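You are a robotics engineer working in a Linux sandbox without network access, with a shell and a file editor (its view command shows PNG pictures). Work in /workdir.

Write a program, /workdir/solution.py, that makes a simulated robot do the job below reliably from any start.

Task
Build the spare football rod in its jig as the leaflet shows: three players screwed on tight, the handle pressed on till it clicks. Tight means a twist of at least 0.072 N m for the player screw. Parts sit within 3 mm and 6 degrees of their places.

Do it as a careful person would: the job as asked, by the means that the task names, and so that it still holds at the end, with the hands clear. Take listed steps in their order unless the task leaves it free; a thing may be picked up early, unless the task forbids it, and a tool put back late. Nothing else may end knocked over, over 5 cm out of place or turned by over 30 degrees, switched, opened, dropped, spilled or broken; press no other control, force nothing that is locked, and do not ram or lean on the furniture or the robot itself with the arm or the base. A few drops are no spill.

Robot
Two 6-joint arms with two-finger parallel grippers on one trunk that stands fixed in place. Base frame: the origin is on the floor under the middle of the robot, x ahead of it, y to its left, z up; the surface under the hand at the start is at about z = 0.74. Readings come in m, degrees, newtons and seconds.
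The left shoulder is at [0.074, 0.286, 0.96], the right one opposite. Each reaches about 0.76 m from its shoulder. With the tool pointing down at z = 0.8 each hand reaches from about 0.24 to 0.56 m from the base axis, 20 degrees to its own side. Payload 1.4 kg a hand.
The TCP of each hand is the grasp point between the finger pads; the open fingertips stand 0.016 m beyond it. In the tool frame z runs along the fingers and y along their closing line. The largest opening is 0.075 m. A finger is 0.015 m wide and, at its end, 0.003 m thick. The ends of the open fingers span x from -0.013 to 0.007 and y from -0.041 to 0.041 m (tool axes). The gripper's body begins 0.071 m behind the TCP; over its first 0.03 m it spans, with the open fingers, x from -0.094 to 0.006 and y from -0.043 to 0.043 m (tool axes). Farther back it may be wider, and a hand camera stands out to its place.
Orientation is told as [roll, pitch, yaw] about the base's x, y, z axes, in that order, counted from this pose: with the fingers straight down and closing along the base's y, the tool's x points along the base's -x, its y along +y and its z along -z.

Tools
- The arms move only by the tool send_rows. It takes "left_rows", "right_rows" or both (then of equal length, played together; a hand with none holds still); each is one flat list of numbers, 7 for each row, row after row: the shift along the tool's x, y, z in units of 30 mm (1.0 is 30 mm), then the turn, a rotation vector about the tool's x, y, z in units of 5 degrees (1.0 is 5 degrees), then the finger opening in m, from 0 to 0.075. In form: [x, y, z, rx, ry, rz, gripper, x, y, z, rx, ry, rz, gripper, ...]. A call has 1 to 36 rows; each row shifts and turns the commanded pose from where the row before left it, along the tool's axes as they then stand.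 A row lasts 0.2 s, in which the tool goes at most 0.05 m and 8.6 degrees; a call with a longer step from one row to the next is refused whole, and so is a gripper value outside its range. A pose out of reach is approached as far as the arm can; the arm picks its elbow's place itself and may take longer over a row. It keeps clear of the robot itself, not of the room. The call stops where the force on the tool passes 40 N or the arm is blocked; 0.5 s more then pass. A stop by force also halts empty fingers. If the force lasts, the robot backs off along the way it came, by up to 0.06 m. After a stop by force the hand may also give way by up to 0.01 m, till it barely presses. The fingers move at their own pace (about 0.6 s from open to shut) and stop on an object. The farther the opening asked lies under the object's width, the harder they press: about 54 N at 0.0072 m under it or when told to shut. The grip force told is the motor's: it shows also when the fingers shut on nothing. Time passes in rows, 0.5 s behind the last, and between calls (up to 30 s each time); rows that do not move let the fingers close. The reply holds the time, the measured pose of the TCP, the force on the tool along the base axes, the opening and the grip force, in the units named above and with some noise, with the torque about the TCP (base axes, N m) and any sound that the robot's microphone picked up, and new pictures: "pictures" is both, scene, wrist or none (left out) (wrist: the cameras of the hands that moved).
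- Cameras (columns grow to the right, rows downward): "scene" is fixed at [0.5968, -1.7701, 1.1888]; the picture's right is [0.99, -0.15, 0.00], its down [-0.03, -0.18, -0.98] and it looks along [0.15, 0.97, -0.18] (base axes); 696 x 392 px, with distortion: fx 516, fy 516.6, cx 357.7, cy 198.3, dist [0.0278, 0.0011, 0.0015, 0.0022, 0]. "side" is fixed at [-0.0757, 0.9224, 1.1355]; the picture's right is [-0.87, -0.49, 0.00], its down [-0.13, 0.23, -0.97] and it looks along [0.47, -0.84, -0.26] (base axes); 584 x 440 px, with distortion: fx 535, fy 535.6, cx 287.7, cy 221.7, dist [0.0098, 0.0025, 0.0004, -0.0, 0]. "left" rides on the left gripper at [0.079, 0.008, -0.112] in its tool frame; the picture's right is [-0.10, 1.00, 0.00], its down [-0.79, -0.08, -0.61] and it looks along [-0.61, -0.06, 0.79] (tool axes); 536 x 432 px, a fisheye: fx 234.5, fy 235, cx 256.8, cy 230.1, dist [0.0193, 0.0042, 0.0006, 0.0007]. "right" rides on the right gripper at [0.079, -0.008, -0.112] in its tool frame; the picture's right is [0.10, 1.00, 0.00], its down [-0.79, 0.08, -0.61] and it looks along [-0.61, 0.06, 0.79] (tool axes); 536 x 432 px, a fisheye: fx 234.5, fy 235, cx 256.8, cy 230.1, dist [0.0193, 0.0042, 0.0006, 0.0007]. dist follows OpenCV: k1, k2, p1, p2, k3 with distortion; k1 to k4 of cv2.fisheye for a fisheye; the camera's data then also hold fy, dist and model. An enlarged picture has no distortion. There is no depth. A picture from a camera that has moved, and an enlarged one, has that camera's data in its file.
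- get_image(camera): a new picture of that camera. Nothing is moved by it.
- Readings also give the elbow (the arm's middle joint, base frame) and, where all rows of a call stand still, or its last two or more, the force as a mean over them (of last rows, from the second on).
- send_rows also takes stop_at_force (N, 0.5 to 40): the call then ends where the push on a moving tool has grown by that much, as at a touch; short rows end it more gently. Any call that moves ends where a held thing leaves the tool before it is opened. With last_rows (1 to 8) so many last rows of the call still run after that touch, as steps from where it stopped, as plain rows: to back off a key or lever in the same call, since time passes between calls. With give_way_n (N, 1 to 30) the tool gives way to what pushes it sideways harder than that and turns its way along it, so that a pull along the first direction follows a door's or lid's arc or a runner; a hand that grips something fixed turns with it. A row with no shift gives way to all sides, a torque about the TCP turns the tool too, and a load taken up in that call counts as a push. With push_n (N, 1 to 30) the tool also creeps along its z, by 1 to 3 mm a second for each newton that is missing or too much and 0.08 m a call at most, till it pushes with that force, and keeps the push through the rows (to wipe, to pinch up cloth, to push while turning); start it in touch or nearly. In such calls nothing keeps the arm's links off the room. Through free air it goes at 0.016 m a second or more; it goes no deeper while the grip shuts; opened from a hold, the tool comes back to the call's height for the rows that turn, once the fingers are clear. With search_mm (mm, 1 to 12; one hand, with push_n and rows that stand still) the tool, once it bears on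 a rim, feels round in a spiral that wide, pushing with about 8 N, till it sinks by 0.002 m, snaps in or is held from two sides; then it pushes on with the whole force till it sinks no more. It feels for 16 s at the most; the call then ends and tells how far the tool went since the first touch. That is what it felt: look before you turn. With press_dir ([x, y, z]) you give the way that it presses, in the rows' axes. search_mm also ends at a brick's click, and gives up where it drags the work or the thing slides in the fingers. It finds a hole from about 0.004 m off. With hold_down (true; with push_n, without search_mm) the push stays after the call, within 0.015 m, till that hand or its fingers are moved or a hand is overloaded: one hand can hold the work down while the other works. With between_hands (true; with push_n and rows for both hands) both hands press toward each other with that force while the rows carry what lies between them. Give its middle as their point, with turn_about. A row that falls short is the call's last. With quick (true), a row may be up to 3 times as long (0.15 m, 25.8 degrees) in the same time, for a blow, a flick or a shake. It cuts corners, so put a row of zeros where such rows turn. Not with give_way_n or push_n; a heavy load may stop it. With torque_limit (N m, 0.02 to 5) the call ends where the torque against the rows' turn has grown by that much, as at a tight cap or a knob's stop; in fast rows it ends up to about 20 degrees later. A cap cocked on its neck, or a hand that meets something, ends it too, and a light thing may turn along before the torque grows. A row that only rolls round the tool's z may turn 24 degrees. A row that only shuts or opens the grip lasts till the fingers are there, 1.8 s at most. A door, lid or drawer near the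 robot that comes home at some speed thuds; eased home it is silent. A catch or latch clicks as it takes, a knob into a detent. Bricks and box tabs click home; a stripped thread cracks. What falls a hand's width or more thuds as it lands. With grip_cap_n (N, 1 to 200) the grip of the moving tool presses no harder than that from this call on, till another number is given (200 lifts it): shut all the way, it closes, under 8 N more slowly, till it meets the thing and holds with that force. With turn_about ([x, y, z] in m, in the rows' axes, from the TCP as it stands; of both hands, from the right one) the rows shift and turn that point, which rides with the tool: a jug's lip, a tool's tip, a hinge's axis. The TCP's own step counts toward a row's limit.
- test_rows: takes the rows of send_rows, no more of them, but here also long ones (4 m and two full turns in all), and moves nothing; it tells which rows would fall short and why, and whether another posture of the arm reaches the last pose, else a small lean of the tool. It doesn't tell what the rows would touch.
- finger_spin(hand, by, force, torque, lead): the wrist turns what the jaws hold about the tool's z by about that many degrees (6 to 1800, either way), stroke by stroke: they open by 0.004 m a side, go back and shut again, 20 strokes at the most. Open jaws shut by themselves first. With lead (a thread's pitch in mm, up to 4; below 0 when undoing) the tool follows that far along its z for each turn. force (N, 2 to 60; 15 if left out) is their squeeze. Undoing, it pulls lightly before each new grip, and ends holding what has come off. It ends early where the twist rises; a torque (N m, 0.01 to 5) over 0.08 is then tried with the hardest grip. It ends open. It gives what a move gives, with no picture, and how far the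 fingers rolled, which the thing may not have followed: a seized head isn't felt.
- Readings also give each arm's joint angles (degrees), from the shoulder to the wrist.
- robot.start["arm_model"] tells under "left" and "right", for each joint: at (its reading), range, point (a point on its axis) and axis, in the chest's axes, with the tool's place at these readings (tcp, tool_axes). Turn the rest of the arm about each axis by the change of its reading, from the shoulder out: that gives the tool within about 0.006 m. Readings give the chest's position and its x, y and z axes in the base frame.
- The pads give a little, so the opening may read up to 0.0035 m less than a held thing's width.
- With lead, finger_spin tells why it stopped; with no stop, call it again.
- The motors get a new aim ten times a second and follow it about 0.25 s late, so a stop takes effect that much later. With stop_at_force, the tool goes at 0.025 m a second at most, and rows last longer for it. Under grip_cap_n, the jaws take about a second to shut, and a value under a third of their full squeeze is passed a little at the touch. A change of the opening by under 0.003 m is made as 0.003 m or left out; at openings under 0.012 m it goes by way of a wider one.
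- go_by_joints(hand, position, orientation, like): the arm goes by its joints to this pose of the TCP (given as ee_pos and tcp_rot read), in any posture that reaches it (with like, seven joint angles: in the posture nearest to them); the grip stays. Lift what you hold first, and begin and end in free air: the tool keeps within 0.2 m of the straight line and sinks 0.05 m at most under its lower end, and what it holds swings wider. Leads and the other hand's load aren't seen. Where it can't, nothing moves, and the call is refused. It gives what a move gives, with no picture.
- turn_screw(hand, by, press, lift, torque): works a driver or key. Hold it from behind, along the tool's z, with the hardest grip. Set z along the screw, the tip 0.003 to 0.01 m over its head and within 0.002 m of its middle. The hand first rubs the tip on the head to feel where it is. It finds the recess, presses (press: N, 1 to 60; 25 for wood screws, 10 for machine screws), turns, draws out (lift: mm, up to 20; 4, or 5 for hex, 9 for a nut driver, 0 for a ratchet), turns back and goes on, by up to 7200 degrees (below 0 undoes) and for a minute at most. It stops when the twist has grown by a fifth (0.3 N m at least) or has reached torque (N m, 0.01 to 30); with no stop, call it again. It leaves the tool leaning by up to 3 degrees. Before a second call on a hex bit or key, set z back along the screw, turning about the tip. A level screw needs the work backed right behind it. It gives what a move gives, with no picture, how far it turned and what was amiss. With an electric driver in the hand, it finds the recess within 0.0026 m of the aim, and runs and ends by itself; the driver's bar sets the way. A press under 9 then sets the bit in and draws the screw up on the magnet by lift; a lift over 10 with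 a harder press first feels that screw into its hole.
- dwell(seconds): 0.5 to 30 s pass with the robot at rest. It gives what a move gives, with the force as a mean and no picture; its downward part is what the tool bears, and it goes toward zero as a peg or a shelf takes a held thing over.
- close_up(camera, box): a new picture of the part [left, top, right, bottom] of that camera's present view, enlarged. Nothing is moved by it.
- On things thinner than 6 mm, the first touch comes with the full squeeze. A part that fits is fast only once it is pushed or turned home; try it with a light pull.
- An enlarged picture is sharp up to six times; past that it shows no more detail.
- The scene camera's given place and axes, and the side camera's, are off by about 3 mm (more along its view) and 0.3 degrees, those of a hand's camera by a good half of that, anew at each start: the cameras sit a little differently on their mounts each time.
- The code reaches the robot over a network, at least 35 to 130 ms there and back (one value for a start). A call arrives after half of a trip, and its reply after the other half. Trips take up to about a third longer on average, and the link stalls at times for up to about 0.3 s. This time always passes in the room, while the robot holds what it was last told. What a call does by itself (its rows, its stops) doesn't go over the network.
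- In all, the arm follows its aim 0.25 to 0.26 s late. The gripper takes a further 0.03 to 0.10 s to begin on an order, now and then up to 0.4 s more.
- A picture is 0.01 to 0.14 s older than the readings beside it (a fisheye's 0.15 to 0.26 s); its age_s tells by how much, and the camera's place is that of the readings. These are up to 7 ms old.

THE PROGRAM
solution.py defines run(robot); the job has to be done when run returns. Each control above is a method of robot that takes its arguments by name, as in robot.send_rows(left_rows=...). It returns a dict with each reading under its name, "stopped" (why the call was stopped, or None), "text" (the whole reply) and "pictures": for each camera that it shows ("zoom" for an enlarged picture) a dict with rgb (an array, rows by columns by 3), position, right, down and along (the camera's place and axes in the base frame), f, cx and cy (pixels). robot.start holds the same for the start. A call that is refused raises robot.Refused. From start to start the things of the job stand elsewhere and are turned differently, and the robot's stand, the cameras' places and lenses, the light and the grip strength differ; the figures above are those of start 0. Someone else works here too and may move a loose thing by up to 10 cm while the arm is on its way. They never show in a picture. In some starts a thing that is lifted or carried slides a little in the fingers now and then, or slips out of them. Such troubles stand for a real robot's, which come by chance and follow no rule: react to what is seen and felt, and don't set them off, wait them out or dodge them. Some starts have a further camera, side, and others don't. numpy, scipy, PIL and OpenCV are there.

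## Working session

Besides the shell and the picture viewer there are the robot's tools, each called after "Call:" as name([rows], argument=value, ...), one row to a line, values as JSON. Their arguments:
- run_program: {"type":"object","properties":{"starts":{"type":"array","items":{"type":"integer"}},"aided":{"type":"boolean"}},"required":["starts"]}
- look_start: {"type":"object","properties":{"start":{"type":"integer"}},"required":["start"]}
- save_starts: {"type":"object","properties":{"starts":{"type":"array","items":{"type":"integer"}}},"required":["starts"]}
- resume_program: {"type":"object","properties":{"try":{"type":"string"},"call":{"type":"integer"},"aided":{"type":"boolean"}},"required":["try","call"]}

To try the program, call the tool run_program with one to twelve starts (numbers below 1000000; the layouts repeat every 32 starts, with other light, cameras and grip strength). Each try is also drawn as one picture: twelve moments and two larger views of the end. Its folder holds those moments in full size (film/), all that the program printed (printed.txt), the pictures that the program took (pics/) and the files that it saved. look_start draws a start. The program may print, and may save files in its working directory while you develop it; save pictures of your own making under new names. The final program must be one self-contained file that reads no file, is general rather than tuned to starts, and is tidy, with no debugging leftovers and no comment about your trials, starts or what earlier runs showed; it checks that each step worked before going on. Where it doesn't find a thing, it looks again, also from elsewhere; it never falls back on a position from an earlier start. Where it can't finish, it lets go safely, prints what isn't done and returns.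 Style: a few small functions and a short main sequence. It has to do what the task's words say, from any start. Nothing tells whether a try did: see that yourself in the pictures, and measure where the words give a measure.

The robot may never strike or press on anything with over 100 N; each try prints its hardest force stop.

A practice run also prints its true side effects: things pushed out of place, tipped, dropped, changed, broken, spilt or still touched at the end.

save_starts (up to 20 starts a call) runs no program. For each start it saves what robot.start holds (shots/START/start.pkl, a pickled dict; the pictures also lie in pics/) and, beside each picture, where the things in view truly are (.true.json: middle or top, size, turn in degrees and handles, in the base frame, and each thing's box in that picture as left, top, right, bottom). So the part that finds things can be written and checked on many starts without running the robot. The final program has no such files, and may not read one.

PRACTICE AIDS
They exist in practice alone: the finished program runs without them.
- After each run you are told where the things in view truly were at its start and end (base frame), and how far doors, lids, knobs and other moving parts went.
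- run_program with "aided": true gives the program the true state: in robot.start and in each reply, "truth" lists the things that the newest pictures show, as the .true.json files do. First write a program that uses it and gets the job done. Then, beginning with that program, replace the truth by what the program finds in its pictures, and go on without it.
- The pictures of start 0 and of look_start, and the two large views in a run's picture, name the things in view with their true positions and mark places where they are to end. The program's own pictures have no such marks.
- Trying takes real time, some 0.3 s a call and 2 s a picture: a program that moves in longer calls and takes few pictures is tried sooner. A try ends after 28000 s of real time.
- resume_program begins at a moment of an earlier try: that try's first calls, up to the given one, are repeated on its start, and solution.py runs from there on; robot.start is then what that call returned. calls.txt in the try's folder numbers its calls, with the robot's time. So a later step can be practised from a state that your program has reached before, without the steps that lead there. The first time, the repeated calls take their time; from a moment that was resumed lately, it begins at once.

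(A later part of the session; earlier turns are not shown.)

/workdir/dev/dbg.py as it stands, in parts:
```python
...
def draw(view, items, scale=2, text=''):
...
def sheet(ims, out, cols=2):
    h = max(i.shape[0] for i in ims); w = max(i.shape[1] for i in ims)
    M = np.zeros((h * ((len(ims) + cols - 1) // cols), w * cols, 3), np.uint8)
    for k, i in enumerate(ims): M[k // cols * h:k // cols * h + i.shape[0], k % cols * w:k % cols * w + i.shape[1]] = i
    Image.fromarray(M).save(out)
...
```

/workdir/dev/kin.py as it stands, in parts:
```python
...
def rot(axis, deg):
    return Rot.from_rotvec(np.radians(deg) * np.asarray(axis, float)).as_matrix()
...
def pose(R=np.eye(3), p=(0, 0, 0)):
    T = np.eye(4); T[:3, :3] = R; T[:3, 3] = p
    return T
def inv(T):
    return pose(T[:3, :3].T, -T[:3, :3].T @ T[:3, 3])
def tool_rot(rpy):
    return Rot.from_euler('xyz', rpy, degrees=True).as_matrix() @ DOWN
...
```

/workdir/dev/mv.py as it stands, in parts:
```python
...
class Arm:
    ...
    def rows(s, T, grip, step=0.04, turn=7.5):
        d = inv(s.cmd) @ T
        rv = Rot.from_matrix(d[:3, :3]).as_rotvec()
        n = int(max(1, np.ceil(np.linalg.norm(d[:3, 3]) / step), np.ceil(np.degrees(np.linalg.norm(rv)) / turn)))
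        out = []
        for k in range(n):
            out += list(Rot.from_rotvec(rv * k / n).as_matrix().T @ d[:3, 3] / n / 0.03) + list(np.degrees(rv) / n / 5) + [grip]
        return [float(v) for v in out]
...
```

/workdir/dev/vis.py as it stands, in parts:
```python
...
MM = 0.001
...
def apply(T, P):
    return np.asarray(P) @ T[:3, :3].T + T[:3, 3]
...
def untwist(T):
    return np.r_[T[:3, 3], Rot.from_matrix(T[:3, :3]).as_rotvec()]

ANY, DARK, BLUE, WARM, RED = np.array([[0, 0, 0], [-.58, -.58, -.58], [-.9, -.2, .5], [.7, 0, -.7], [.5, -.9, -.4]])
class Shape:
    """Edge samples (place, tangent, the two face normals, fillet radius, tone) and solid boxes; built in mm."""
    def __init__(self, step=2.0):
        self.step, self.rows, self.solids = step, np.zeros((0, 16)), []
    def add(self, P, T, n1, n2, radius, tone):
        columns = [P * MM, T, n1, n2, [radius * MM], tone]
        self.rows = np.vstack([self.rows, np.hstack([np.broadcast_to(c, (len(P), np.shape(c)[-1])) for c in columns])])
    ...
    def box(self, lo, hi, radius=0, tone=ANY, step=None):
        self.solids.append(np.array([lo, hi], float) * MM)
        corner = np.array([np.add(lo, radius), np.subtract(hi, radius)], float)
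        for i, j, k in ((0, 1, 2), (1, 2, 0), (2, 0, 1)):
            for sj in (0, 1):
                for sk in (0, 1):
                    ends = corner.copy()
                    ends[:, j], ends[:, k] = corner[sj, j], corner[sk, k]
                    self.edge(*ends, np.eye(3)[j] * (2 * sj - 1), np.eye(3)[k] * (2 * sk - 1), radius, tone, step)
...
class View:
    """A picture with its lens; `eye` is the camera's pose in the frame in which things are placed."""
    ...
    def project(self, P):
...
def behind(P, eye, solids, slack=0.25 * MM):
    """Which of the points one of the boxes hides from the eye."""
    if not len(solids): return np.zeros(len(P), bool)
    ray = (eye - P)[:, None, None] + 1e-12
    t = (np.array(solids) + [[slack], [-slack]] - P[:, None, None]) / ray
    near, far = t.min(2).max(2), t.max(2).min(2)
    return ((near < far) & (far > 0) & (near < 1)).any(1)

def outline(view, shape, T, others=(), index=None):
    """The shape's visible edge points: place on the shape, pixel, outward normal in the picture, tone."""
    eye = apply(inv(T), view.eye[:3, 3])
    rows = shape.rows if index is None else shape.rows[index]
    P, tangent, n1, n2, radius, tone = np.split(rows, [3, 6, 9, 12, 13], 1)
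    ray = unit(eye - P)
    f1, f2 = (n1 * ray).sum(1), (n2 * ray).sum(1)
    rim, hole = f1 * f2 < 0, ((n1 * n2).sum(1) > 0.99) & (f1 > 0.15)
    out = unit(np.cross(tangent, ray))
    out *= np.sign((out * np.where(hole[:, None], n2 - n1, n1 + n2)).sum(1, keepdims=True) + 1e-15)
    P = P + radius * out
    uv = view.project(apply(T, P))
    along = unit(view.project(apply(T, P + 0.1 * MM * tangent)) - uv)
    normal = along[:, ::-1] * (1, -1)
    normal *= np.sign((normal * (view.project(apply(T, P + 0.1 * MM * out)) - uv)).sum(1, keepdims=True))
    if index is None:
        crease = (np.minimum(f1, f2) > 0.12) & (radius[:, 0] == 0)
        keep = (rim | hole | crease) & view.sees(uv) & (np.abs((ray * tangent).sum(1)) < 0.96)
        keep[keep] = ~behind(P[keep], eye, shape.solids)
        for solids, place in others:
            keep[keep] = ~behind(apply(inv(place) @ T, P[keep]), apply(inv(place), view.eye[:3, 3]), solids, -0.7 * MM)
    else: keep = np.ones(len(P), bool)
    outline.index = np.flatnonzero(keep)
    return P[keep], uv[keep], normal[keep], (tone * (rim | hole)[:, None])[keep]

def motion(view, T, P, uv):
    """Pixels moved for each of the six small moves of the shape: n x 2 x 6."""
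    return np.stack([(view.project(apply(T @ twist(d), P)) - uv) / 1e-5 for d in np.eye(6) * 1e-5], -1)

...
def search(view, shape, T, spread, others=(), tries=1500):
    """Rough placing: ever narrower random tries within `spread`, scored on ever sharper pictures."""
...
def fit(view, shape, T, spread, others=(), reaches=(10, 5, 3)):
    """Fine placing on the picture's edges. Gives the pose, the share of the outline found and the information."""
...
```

View /tmp/a.png

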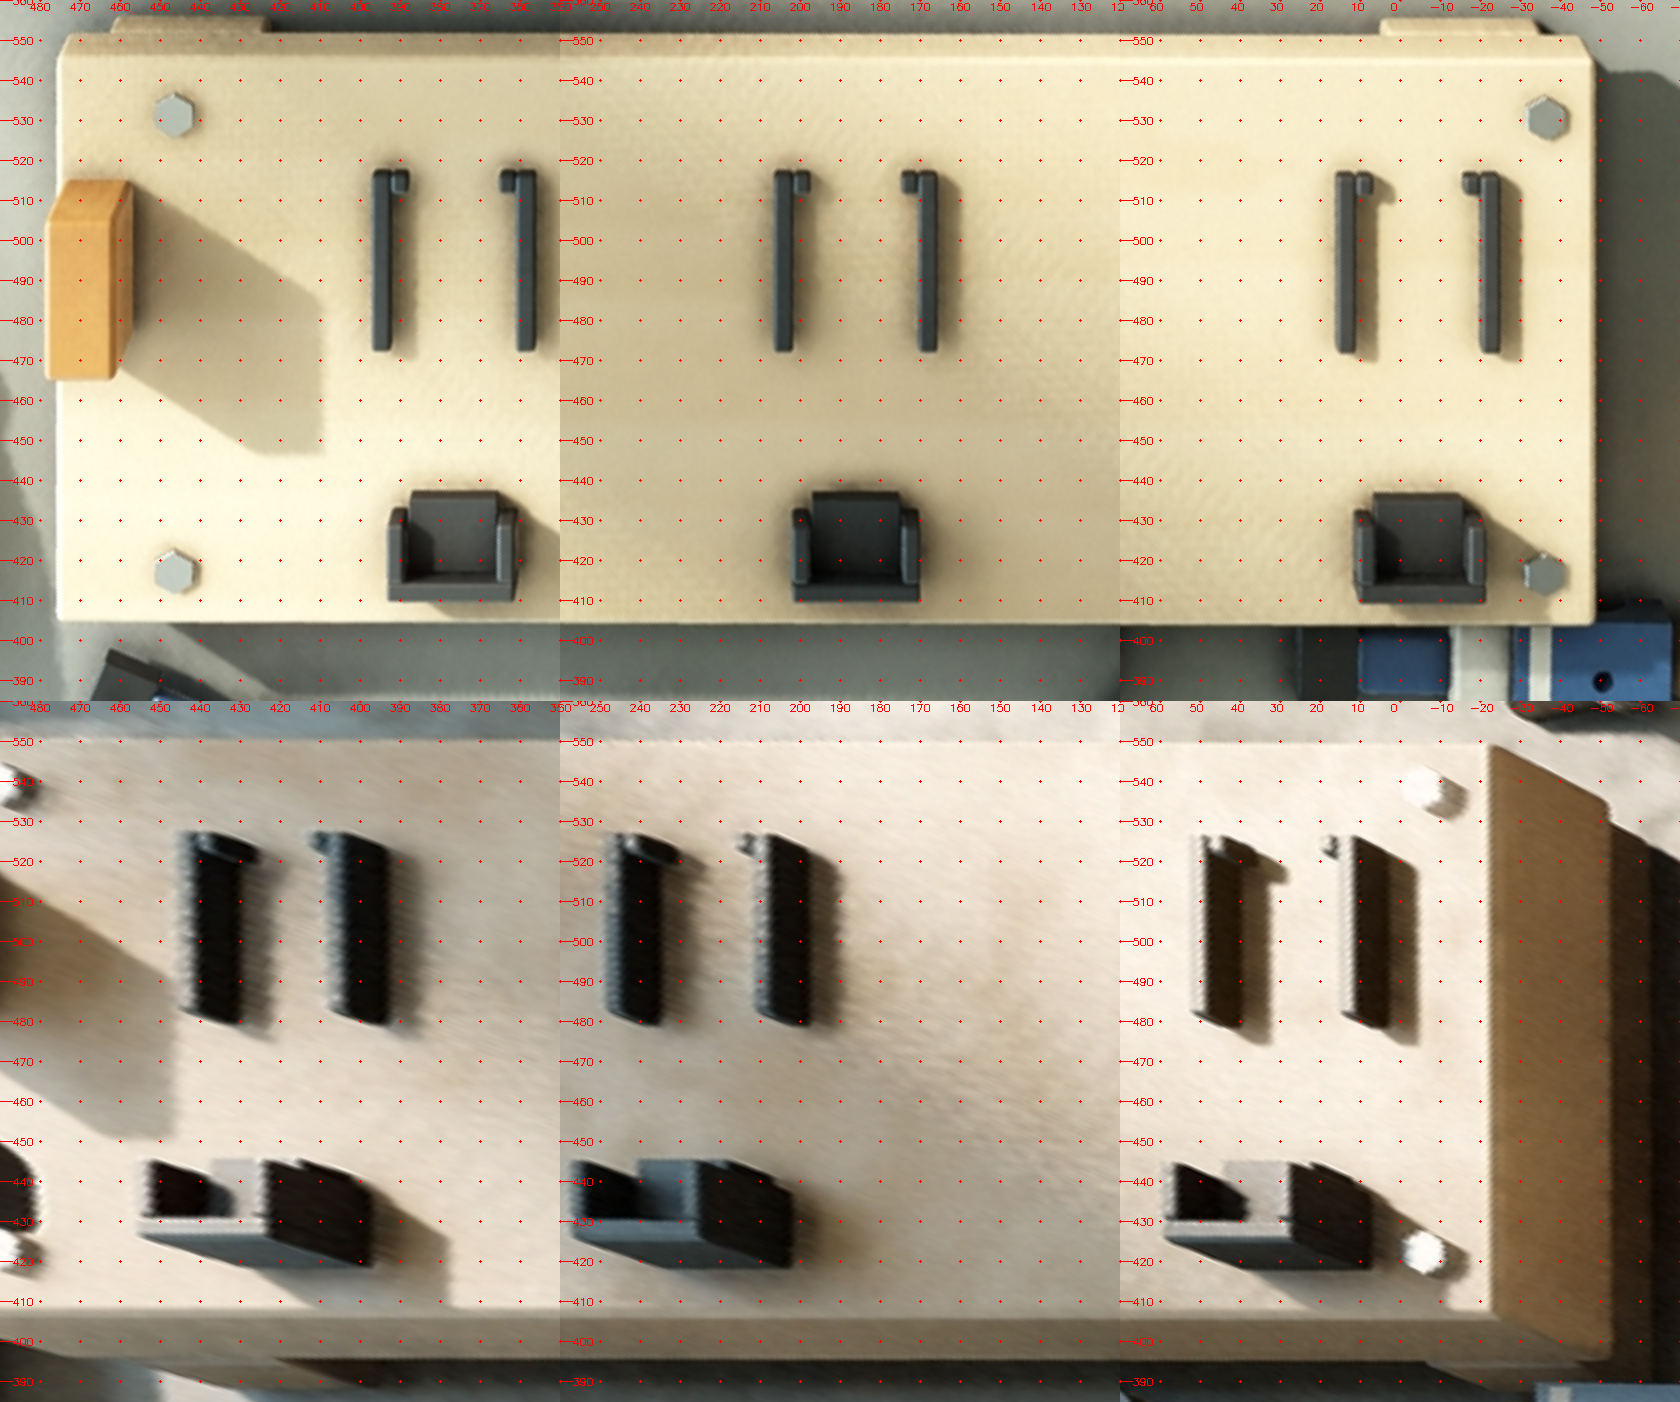

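```bash
cd /workdir; cat > dev/calib.py <<'E'
from scipy.optimize import least_squares
def bundle(make, par, free, obs, rounds=3, spread=np.array([.004]*3+[.03]*3), reaches=(4,3)):
    """obs: list of [view, T, others]; refines par (dict) and the poses"""
    for it in range(rounds):
        shape = make(par); H = np.zeros((len(free),)*2); g = np.zeros(len(free)); ss = nn = 0
        shapes = [make({**par, k: par[k] + 0.01}) for k in free]
        for o in obs:
            o[1], q, _ = fit(o[0], shape, o[1], spread, o[2], reaches)
            if q < 0.4: continue
            idx, target, normal, w = fit.last
            P, uv, _, _ = outline(o[0], shape, o[1], (), idx)
            r = ((target - uv) * normal).sum(1)
            Jp = np.einsum('ni,nij->nj', normal, motion(o[0], o[1], P, uv))
            Js = np.stack([((outline(o[0], s, o[1], (), idx)[1] - uv) * normal).sum(1) / 0.01 for s in shapes], 1)
            A = Jp.T * w @ Jp + np.eye(6); B = Jp.T * w @ Js
            H += Js.T * w @ Js - B.T @ np.linalg.solve(A, B)
            g += Js.T * w @ r - B.T @ np.linalg.solve(A, Jp.T * w @ r)
            ss += (w * r * r).sum(); nn += w.sum()
        d = np.linalg.solve(H + np.eye(len(free)) * 2, g)
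        for k, v in zip(free, d): par[k] += float(np.clip(v, -1, 1))
    print('rms', np.sqrt(ss / nn), {k: round(par[k], 2) for k in free})
FINGER = np.array([[6,0,16],[-6,0,16],[6,3,16],[-6,3,16],[6,7,-10],[-32,0,-10],[-32,7,-10],[6,0,-71],[6,34,-71],[-94,0,-71],[-94,34,-71]])*MM
def mask_fingers(view, T, width):
    for s in (1,-1):
        P = FINGER*(1,s,1)+(0,s*width/2,0)
        P = np.vstack([P]+[P*(1-t)+P[k]*t for k in range(4) for t in (.3,.6)])
        cv2.fillConvexPoly(view.free, cv2.convexHull(np.clip(view.project(apply(T,P)),-3000,3000).astype(np.int32)), 0)
    view.free[:] = cv2.erode(view.free, np.ones((25,25),np.uint8), borderValue=1)
def toolT(r,h): return pose(tool_rot(r[h+'_tcp_rot']), r[h+'_ee_pos'])
def jig_make(p):
    s = Shape(3.0)
    for y in (-190,0,190):
        for k in (1,-1):
            def b(x0,x1,y0,y1,h):
                s.box((x0,y+min(k*y0,k*y1),-18-3),(x1,y+max(k*y0,k*y1),-18+h),p['r'],DARK)
            def b(x0,x1,y0,y1,h):
                s.box((x0,y+min(k*y0,k*y1),-18),(x1,y+max(k*y0,k*y1),-18+h),p['r'],DARK)
            b(p['rx0'],p['rx1'],p['ry0'],p['ry1'],p['rh'])
            b(p['sx0'],p['rx1'],p['sy0'],p['ry0'],p['rh'])
            b(p['px1'],p['px2'],p['py0'],p['py1'],p['ph'])
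        s.box((p['px0'],y-p['py1'],-18),(p['px1'],y+p['py1'],-18+p['ph']),p['r'],DARK)
        s.box((p['px1'],y-p['fy'],-18),(p['fx'],y+p['fy'],-18+p['fh']),p['r'],DARK)
    s.box((p['bx0'],p['by0'],-18-p['bh']),(p['bx0']+140,p['by1'],-18),p['br'],ANY,6)
    s.box((p['tx0'],p['ty0'],-18),(p['tx1'],p['ty1'],-18+p['th']),p['br'],WARM)
    return s
JP = dict(r=1.0,rx0=-23,rx1=20.5,ry0=15.6,ry1=19.6,rh=5,sx0=16.5,sy0=11.5,px0=-84.5,px1=-80.5,px2=-64,py0=11.6,py1=15.6,ph=15,fy=11,fx=-60,fh=9,bx0=-91,by0=-234,by1=286,bh=18,br=1.5,tx0=-24,tx1=16,ty0=268,ty1=283,th=30)
E
cat > /tmp/t.py <<'E'
for f in ('kin','vis','dbg','calib'): exec(open(f'/workdir/dev/{f}.py').read())
import time
log=pickle.load(open('/workdir/runs/004_start1/log.pkl','rb'))
obs=[];ims=[]
S=jig_make(JP); T0=pose(p=(0.495,0.19,0.798))
for l in log:
    if l[0]!='big': continue
    v=View(l[1]['pictures']['zoom']); mask_fingers(v,toolT(l[2],'left'),0.075)
    t=time.time()
    T=search(v,S,T0,np.array([.008]*3+[.04]*3)); T=search(v,S,T,np.array([.002]*3+[.02]*3))
    t1=time.time()
    T,q,_=fit(v,S,T,np.array([.004]*3+[.05]*3))
    d=untwist(inv(T0)@T); print(d[:3]*1000,np.degrees(d[3:]),q,t1-t,time.time()-t1)
    obs.append([v,T,()]); ims.append(draw(v,[(S,T)],1))
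sheet(ims[:12],'/tmp/a.png',4)
E
python3 /tmp/t.py
```

```text
[ 5.195 -5.675  0.028] [ 0.525 -1.987 -3.24 ] 0.7540983606557377 0.10924959182739258 0.011584997177124023
[ 5.248 -3.917 -0.692] [ 0.781 -2.111 -3.324] 0.7169811320754716 0.09284234046936035 0.010610818862915039
[ 1.809 -5.563 -0.774] [ 1.798 -3.066 -3.068] 0.7074829931972789 0.09206700325012207 0.010899066925048828
[ 3.887 -4.264  1.882] [ 1.713 -1.942 -2.226] 0.6918238993710691 0.10006976127624512 0.010564088821411133
[ 0.886 -4.645 -1.362] [-1.442 -0.915 -2.579] 0.7521367521367521 0.08165597915649414 0.010687828063964844
[-0.037 -8.49   2.213] [-3.448 -0.409 -2.103] 0.6690647482014388 0.10186147689819336 0.010756254196166992
[-2.191 -9.191 -6.047] [ 0.72  -5.028 -4.617] 0.797979797979798 0.07228612899780273 0.009589195251464844
[-2.466 -6.99  -4.249] [ 0.741 -9.768 -3.824] 0.7857142857142857 0.07997560501098633 0.009576082229614258
[-0.585 -8.484 -4.115] [-0.036  1.127 -4.01 ] 0.6986301369863014 0.09836220741271973 0.01007390022277832
[ 4.715 -6.61  -1.987] [ 0.113 -1.586 -3.992] 0.6178861788617886 0.08608365058898926 0.010517120361328125
[ 7.453 -9.994 -0.902] [ 1.375 -3.544 -4.525] 0.6148148148148148 0.08711791038513184 0.009924650192260742
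[  9.39  -19.062 -10.329] [-0.095 -5.421 -4.556] 0.75 0.06736278533935547 0.009487152099609375
[ 11.28  -12.815  -5.376] [ 2.395 -5.799 -2.221] 0.7619047619047619 0.06104612350463867 0.009838581085205078
[  9.53  -15.677  -3.721] [-0.002 -5.142 -3.581] 0.7011494252873564 0.06916618347167969 0.009682178497314453
[ 5.327 -7.435  2.569] [-0.37   0.948 -3.567] 0.75 0.08421707153320312 0.00885462760925293
[-1.35  -9.37  -1.476] [-0.953 -1.042 -3.006] 0.7471264367816092 0.09956979751586914 0.010767459869384766
[ -0.144 -11.077  -1.673] [-1.069 -5.443 -3.828] 0.796875 0.0919044017791748 0.011116266250610352
[ 4.741 -3.353 -3.073] [ 1.03  -1.444 -3.293] 0.6289308176100629 0.0945587158203125 0.0101165771484375
```

View /tmp/a.png

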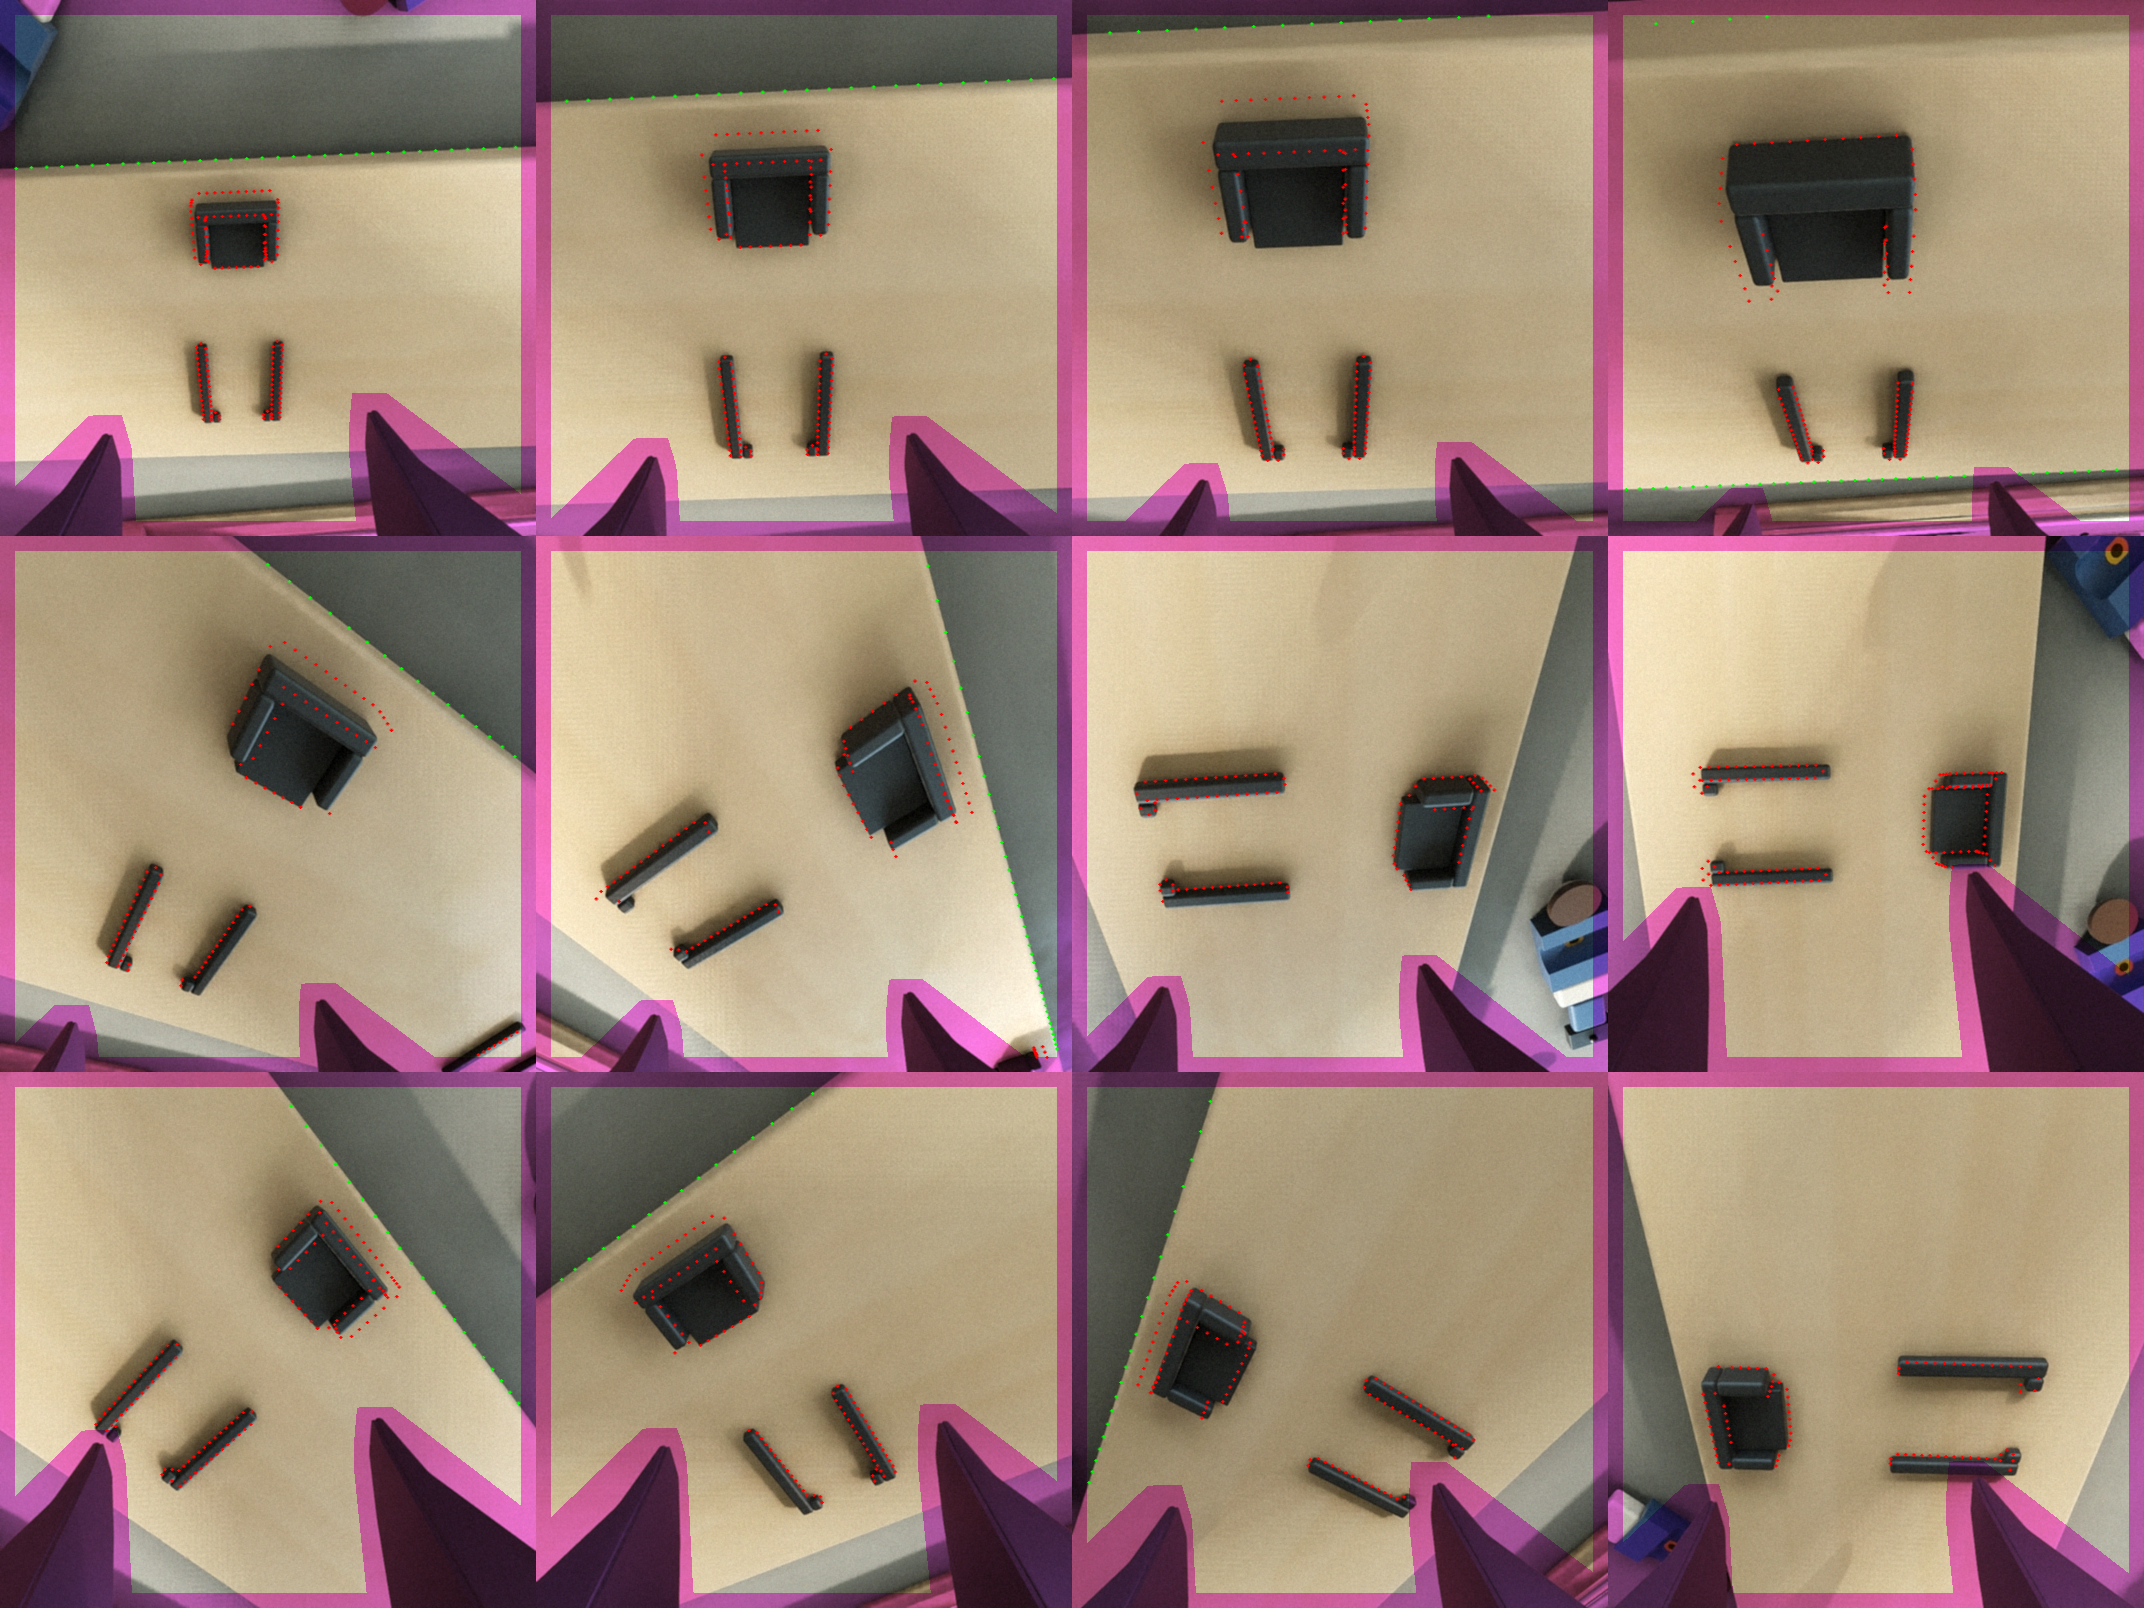

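```bash
cd /workdir; sed -i 's|self.solids.append(np.array(\[lo, hi\], float) \* MM)|self.solids.append(np.array([np.add(lo, 0.35 * radius), np.subtract(hi, 0.35 * radius)]) * MM)|' dev/vis.py
cat > /tmp/t.py <<'E'
for f in ('kin','vis','dbg','calib'): exec(open(f'/workdir/dev/{f}.py').read())
import time
log=pickle.load(open('/workdir/runs/004_start1/log.pkl','rb'))
obs=[];ims=[]
JP.update(px0=-82,px1=-78,px2=-62,fx=-58.5,ph=14)
S=jig_make(JP); T0=pose(p=(0.495,0.19,0.798))
for l in log:
    if l[0]!='big': continue
    v=View(l[1]['pictures']['zoom']); mask_fingers(v,toolT(l[2],'left'),0.075)
    T=search(v,S,T0@pose(rot(Z,-3.3)@rot(Y,-2),(.004,-.006,0)),np.array([.006]*3+[.03]*3)); T=search(v,S,T,np.array([.002]*3+[.02]*3))
    obs.append([v,T,()])
for l in log[:6]:
    v=View(l[1]['pictures']['zoom']); T=search(v,S,T0,np.array([.006]*3+[.004]*3)); obs.append([v,T,()])
log3=pickle.load(open('/workdir/runs/003_start0/log.pkl','rb'))
for i in (1,3,4,6,8):
    l=log3[i]; v=View(l['pictures']['zoom']); k=i-1 if i!=4 else 2
    c=View(log3[k]['pictures']['left']).eye
    mask_fingers(v,c@inv(View(pickle.load(open('/workdir/shots/0/start.pkl','rb'))['pictures']['left']).eye)@pose(tool_rot([0,-.6,-.2]),[0.2708, 0.0435, 0.9797]),0.075)
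    T=pose(p=(0.495,0.23,0.798)); Sh=Shape(); Sh.rows=S.rows.copy(); Sh.rows[:,1]-=0.19; Sh.solids=[s-(0,.19,0) for s in S.solids]
    T=search(v,Sh,T,np.array([.008]*3+[.03]*3),tries=5000); T=search(v,Sh,T,np.array([.002]*3+[.02]*3))@pose(p=(0,-.19,0))
    obs.append([v,T,()])
free=[k for k in JP if k not in ('sx0',)]
bundle(jig_make,JP,free,obs,5,reaches=(10,6))
bundle(jig_make,JP,free,obs,5)
S=jig_make(JP)
for v,T,_ in obs:
    T,q,I=fit(v,S,T,np.array([.004]*3+[.05]*3))
    d=untwist(inv(T0)@T); print(d[:3]*1000,np.degrees(d[3:]),round(q,2))
    ims.append(draw(v,[(S,T)],1))
sheet([ims[i] for i in (3,5,11,18,19,24)],'/tmp/a.png',3)
pickle.dump((JP,obs),open('/tmp/jp.pkl','wb'))
E
python3 /tmp/t.py
```

```text
Traceback (most recent call last):
  File "/tmp/t.py", line 23, in <module>
    bundle(jig_make,JP,free,obs,5,reaches=(10,6))
    ~~~~~~^^^^^^^^^^^^^^^^^^^^^^^^^^^^^^^^^^^^^^^
  File "<string>", line 14, in bundle
  File "<string>", line 84, in outline
IndexError: index 1688 is out of bounds for axis 0 with size 1688
```

View /tmp/a.png

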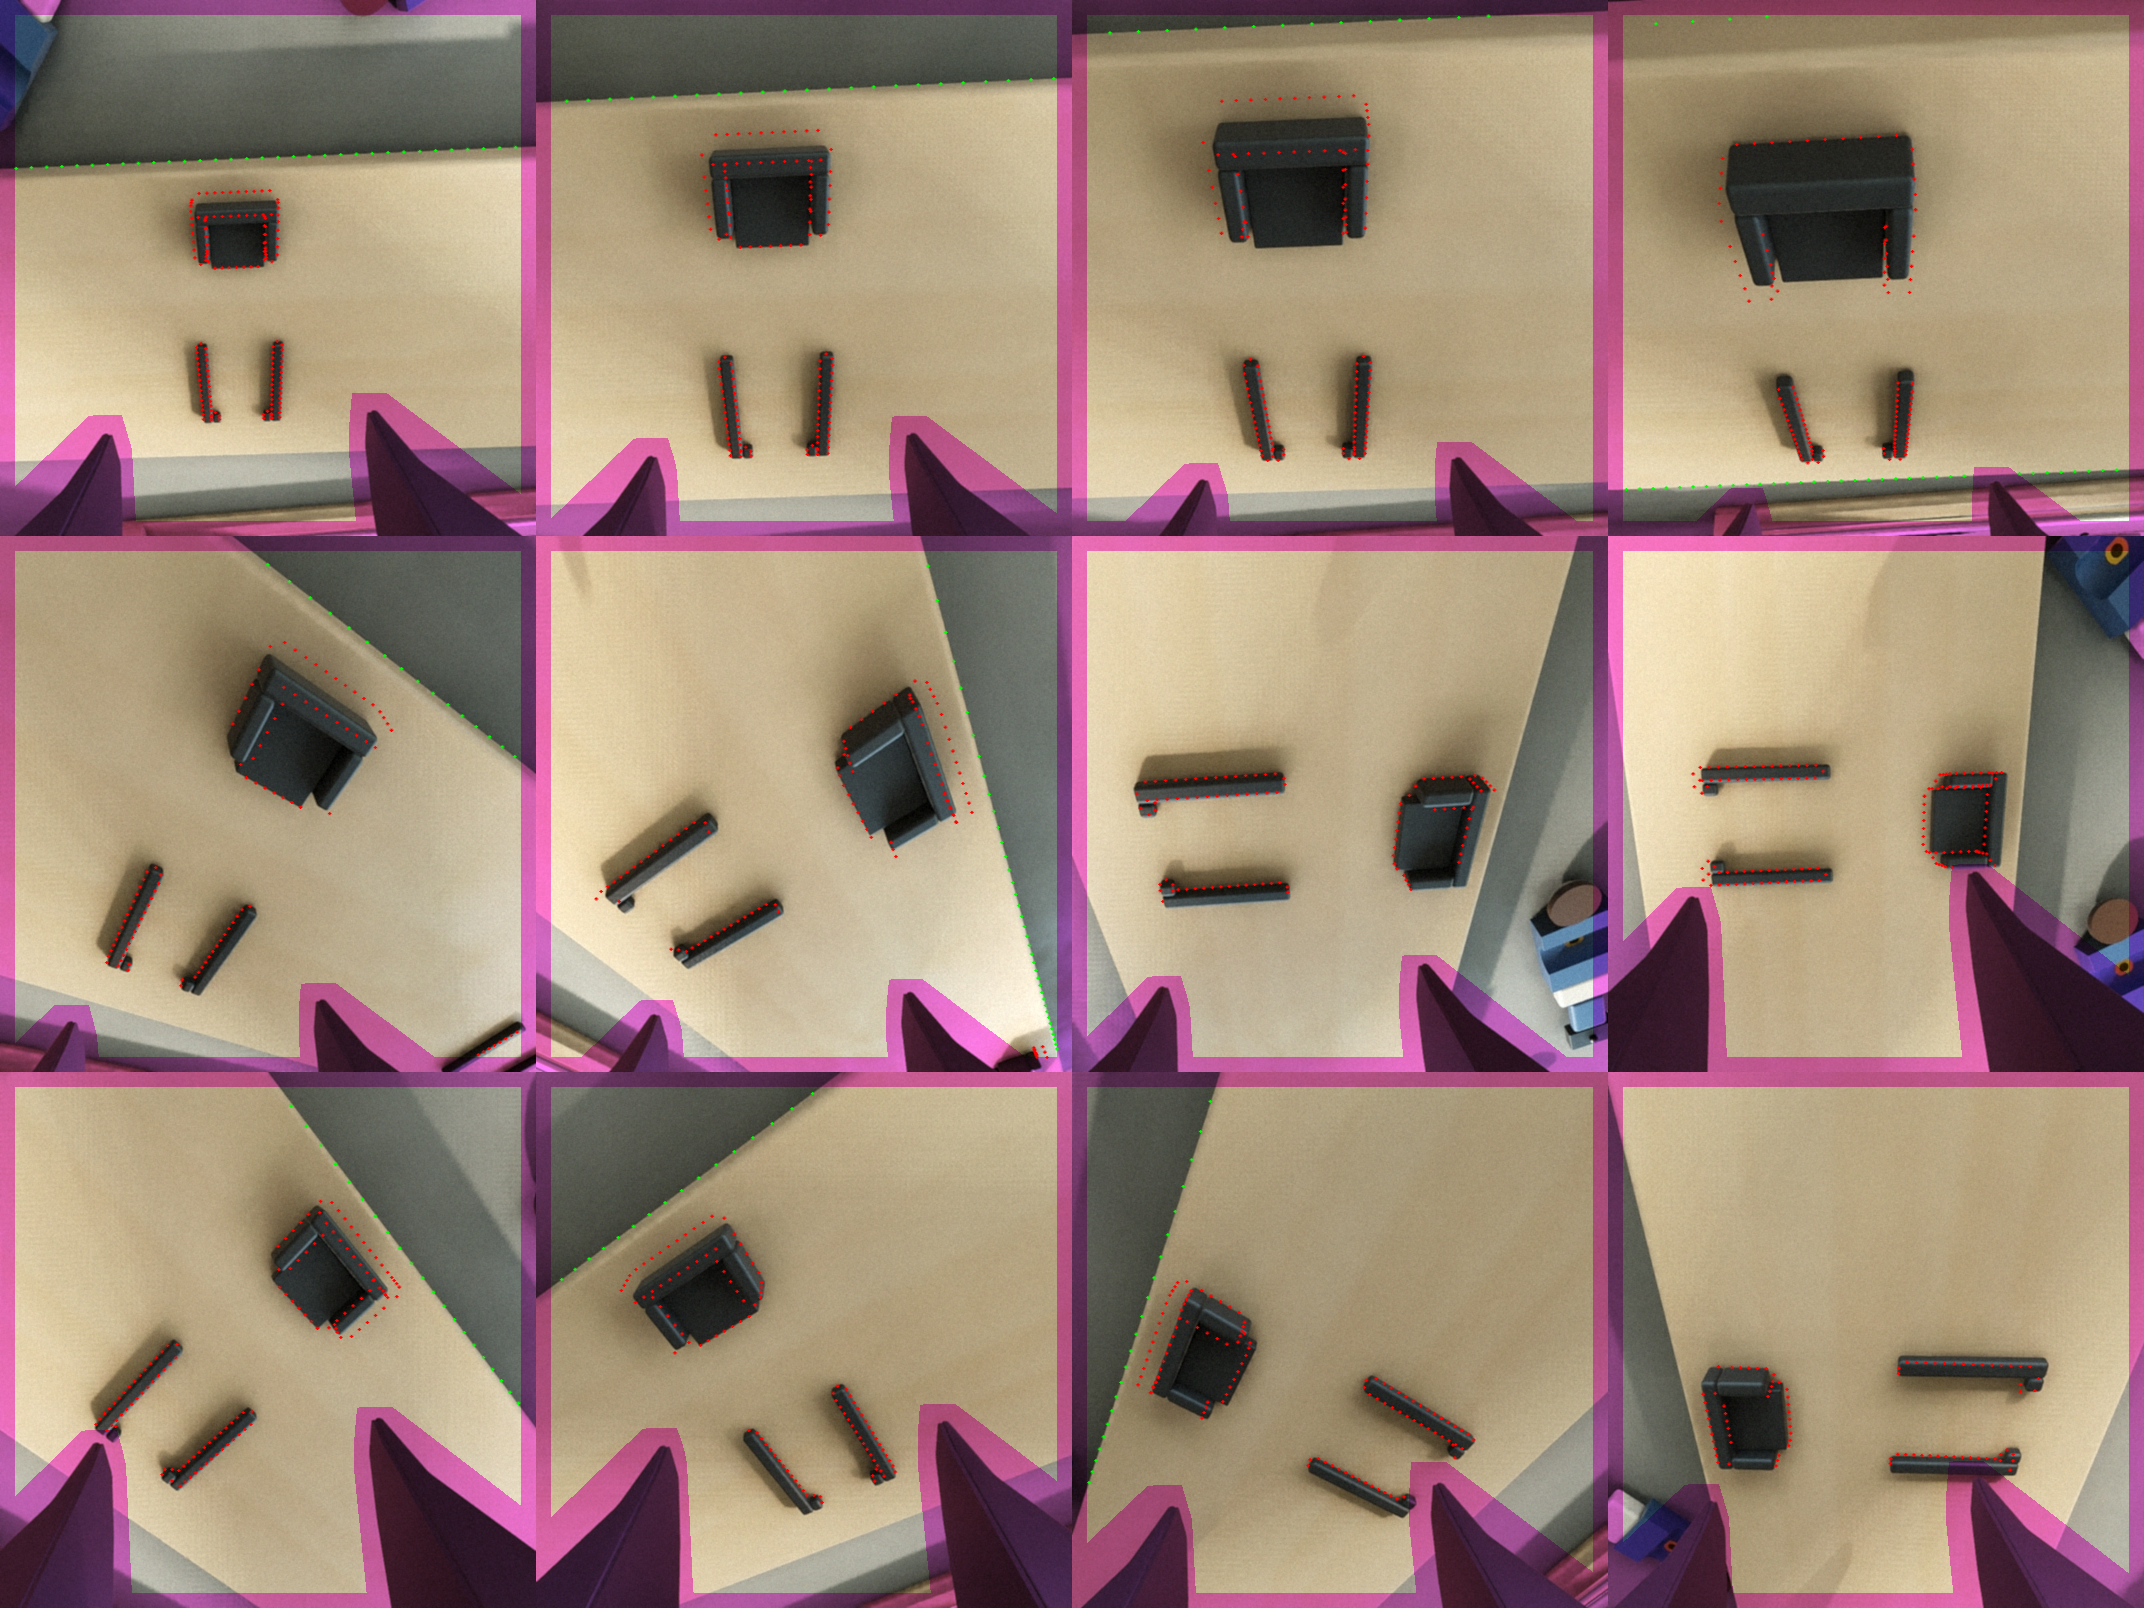

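```bash
cd /workdir; sed -i 's/par\[k\] + 0.01/par[k] + 1e-5/; s|sum(1) / 0.01 for|sum(1) / 1e-5 for|' dev/calib.py
python3 - <<'E'
s=open('/workdir/dev/vis.py').read()
s=s.replace("self.step, self.rows, self.solids = step, np.zeros((0, 16)), []","self.step, self.rows, self.solids, self.dark = step, np.zeros((0, 16)), [], []")
s=s.replace("        corner = np.array([np.add(lo, radius)","        if tone is DARK or np.array_equal(tone, DARK): self.dark.append(self.solids[-1])\n        corner = np.array([np.add(lo, radius)")
s=s.replace("        for solids, place in others:","""        black = keep & (tone == DARK).all(1) & ~hole
        keep[black] = ~behind((P + 0.6 * MM * out)[black], (P - 0.03 * ray)[black], shape.dark, 0)
        for solids, place in others:""")
open('/workdir/dev/vis.py','w').write(s)
E
sed -i 's/Sh.solids=\[s-(0,.19,0) for s in S.solids\]/Sh.solids=[s-(0,.19,0) for s in S.solids]; Sh.dark=[s-(0,.19,0) for s in S.dark]/' /tmp/t.py; rm /tmp/a.png; python3 /tmp/t.py
```

```text
rms 0.5364775652119789 {'r': -0.4, 'rx0': -22.69, 'rx1': 20.73, 'ry0': 15.88, 'ry1': 19.94, 'rh': 3.65, 'sy0': 11.54, 'px0': -81.62, 'px1': -77.15, 'px2': -62.89, 'py0': 12.05, 'py1': 15.39, 'ph': 10.09, 'fy': 10.93, 'fx': -58.79, 'fh': 4.82, 'bx0': -92.07, 'by0': -233.74, 'by1': 289.65, 'bh': 18.61, 'br': 1.63, 'tx0': -21.09, 'tx1': 18.02, 'ty0': 270.13, 'ty1': 285.17, 'th': 28.28}
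rms 0.3837803347463118 {'r': -0.28, 'rx0': -22.73, 'rx1': 20.77, 'ry0': 15.83, 'ry1': 19.95, 'rh': 3.91, 'sy0': 11.49, 'px0': -81.73, 'px1': -77.26, 'px2': -62.97, 'py0': 12.21, 'py1': 15.43, 'ph': 10.13, 'fy': 10.84, 'fx': -58.82, 'fh': 4.81, 'bx0': -92.08, 'by0': -233.84, 'by1': 289.48, 'bh': 18.55, 'br': 1.31, 'tx0': -21.02, 'tx1': 18.0, 'ty0': 270.16, 'ty1': 286.59, 'th': 26.65}
[ 7.013 -5.592 -2.913] [-0.11  -2.584 -3.428] 0.97
[ 6.45  -3.62  -4.286] [-0.065 -2.872 -3.388] 0.83
[ 3.403 -5.456 -2.409] [ 0.832 -3.424 -3.258] 0.9
[ 2.764 -4.326  1.447] [ 1.528 -3.394 -2.585] 0.91
[ 1.726 -3.951 -3.607] [-0.058 -2.07  -2.546] 0.98
[-0.203 -5.997 -3.592] [-0.378 -1.886 -2.441] 0.99
[-1.879 -9.053 -4.789] [-0.403 -2.361 -3.485] 0.99
[-3.329 -6.319 -6.411] [-0.485 -3.959 -3.612] 0.94
[-1.37  -7.756 -5.572] [-0.33  -2.583 -4.308] 0.97
[ 5.378 -7.544 -3.306] [-0.275 -3.055 -4.06 ] 0.99
[  8.581 -10.791  -2.878] [-0.435 -3.213 -4.535] 0.97
[  8.971 -13.703  -2.767] [-1.075 -3.676 -4.084] 0.99
[ 10.765 -10.595  -1.036] [-1.431 -4.966 -3.264] 0.99
[  9.383 -15.257  -2.957] [-0.892 -3.751 -4.072] 0.98
[ 5.235 -9.718 -4.178] [-1.259 -1.496 -3.576] 0.95
[ 0.231 -9.291 -4.193] [-1.827 -1.951 -3.18 ] 0.87
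[  2.92  -11.389  -5.242] [-0.909 -2.129 -3.877] 0.97
[ 5.517 -3.057 -5.457] [ 0.078 -2.734 -3.361] 0.84
[ 6.967 -5.116  3.364] [-0.378  0.484 -0.046] 0.94
[-7.706 -9.442  7.76 ] [ 0.116  0.074 -0.033] 0.89
[ 4.065 -4.044 -5.877] [-0.015  1.288 -0.09 ] 0.93
[-6.78  -6.474  6.71 ] [ 0.073 -0.049 -0.058] 0.88
[ 3.854 -4.217 -6.627] [ 0.158  1.414 -0.214] 0.91
[-6.735 -6.578  6.624] [-0.008 -0.026 -0.11 ] 0.91
[  -2.374 -150.629   -7.224] [-0.754  1.954  0.684] 0.91
[   3.082 -150.281   -8.194] [-0.208  1.622  0.956] 0.84
[   3.348 -150.214   -8.284] [-0.17   1.965  0.964] 0.81
[   0.747 -150.435   -5.422] [-0.227  1.563  0.904] 0.85
[   2.249 -149.2     -8.366] [-0.584  1.801  0.329] 0.99
```

```bash
cd /workdir; cat > /tmp/t2.py <<'E'
for f in ('kin','vis','dbg','calib'): exec(open(f'/workdir/dev/{f}.py').read())
JP,obs=pickle.load(open('/tmp/jp.pkl','rb'))
JP.update(r=0.9,rh=4.5,ph=11,fh=5.5,br=1.5)
free=[k for k in JP if k not in ('sx0','r','br')]
bundle(jig_make,JP,free,obs,5,reaches=(8,5))
bundle(jig_make,JP,free,obs,5)
S=jig_make(JP)
ims=[draw(obs[i][0],[(S,obs[i][1])],2) for i in (3,5,19)]
sheet([ims[0][150:1000,250:850],ims[1][250:900,100:900],ims[2][100:600,400:1200]],'/tmp/a.png',3)
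pickle.dump((JP,obs),open('/tmp/jp2.pkl','wb'))
E
python3 /tmp/t2.py
```

```text
rms 0.48729547344119517 {'rx0': -22.49, 'rx1': 21.37, 'ry0': 15.66, 'ry1': 20.06, 'rh': 4.66, 'sy0': 11.29, 'px0': -81.2, 'px1': -76.51, 'px2': -62.07, 'py0': 12.32, 'py1': 15.58, 'ph': 10.95, 'fy': 11.03, 'fx': -58.05, 'fh': 5.82, 'bx0': -91.51, 'by0': -233.53, 'by1': 289.68, 'bh': 17.97, 'tx0': -20.49, 'tx1': 18.55, 'ty0': 270.33, 'ty1': 286.75, 'th': 27.14}
rms 0.38508664609192894 {'rx0': -22.51, 'rx1': 21.25, 'ry0': 15.53, 'ry1': 20.07, 'rh': 4.87, 'sy0': 11.23, 'px0': -81.26, 'px1': -76.59, 'px2': -62.14, 'py0': 12.4, 'py1': 15.6, 'ph': 10.94, 'fy': 10.99, 'fx': -58.1, 'fh': 5.8, 'bx0': -91.55, 'by0': -234.08, 'by1': 289.49, 'bh': 18.11, 'tx0': -20.63, 'tx1': 18.41, 'ty0': 270.09, 'ty1': 286.67, 'th': 26.46}
```

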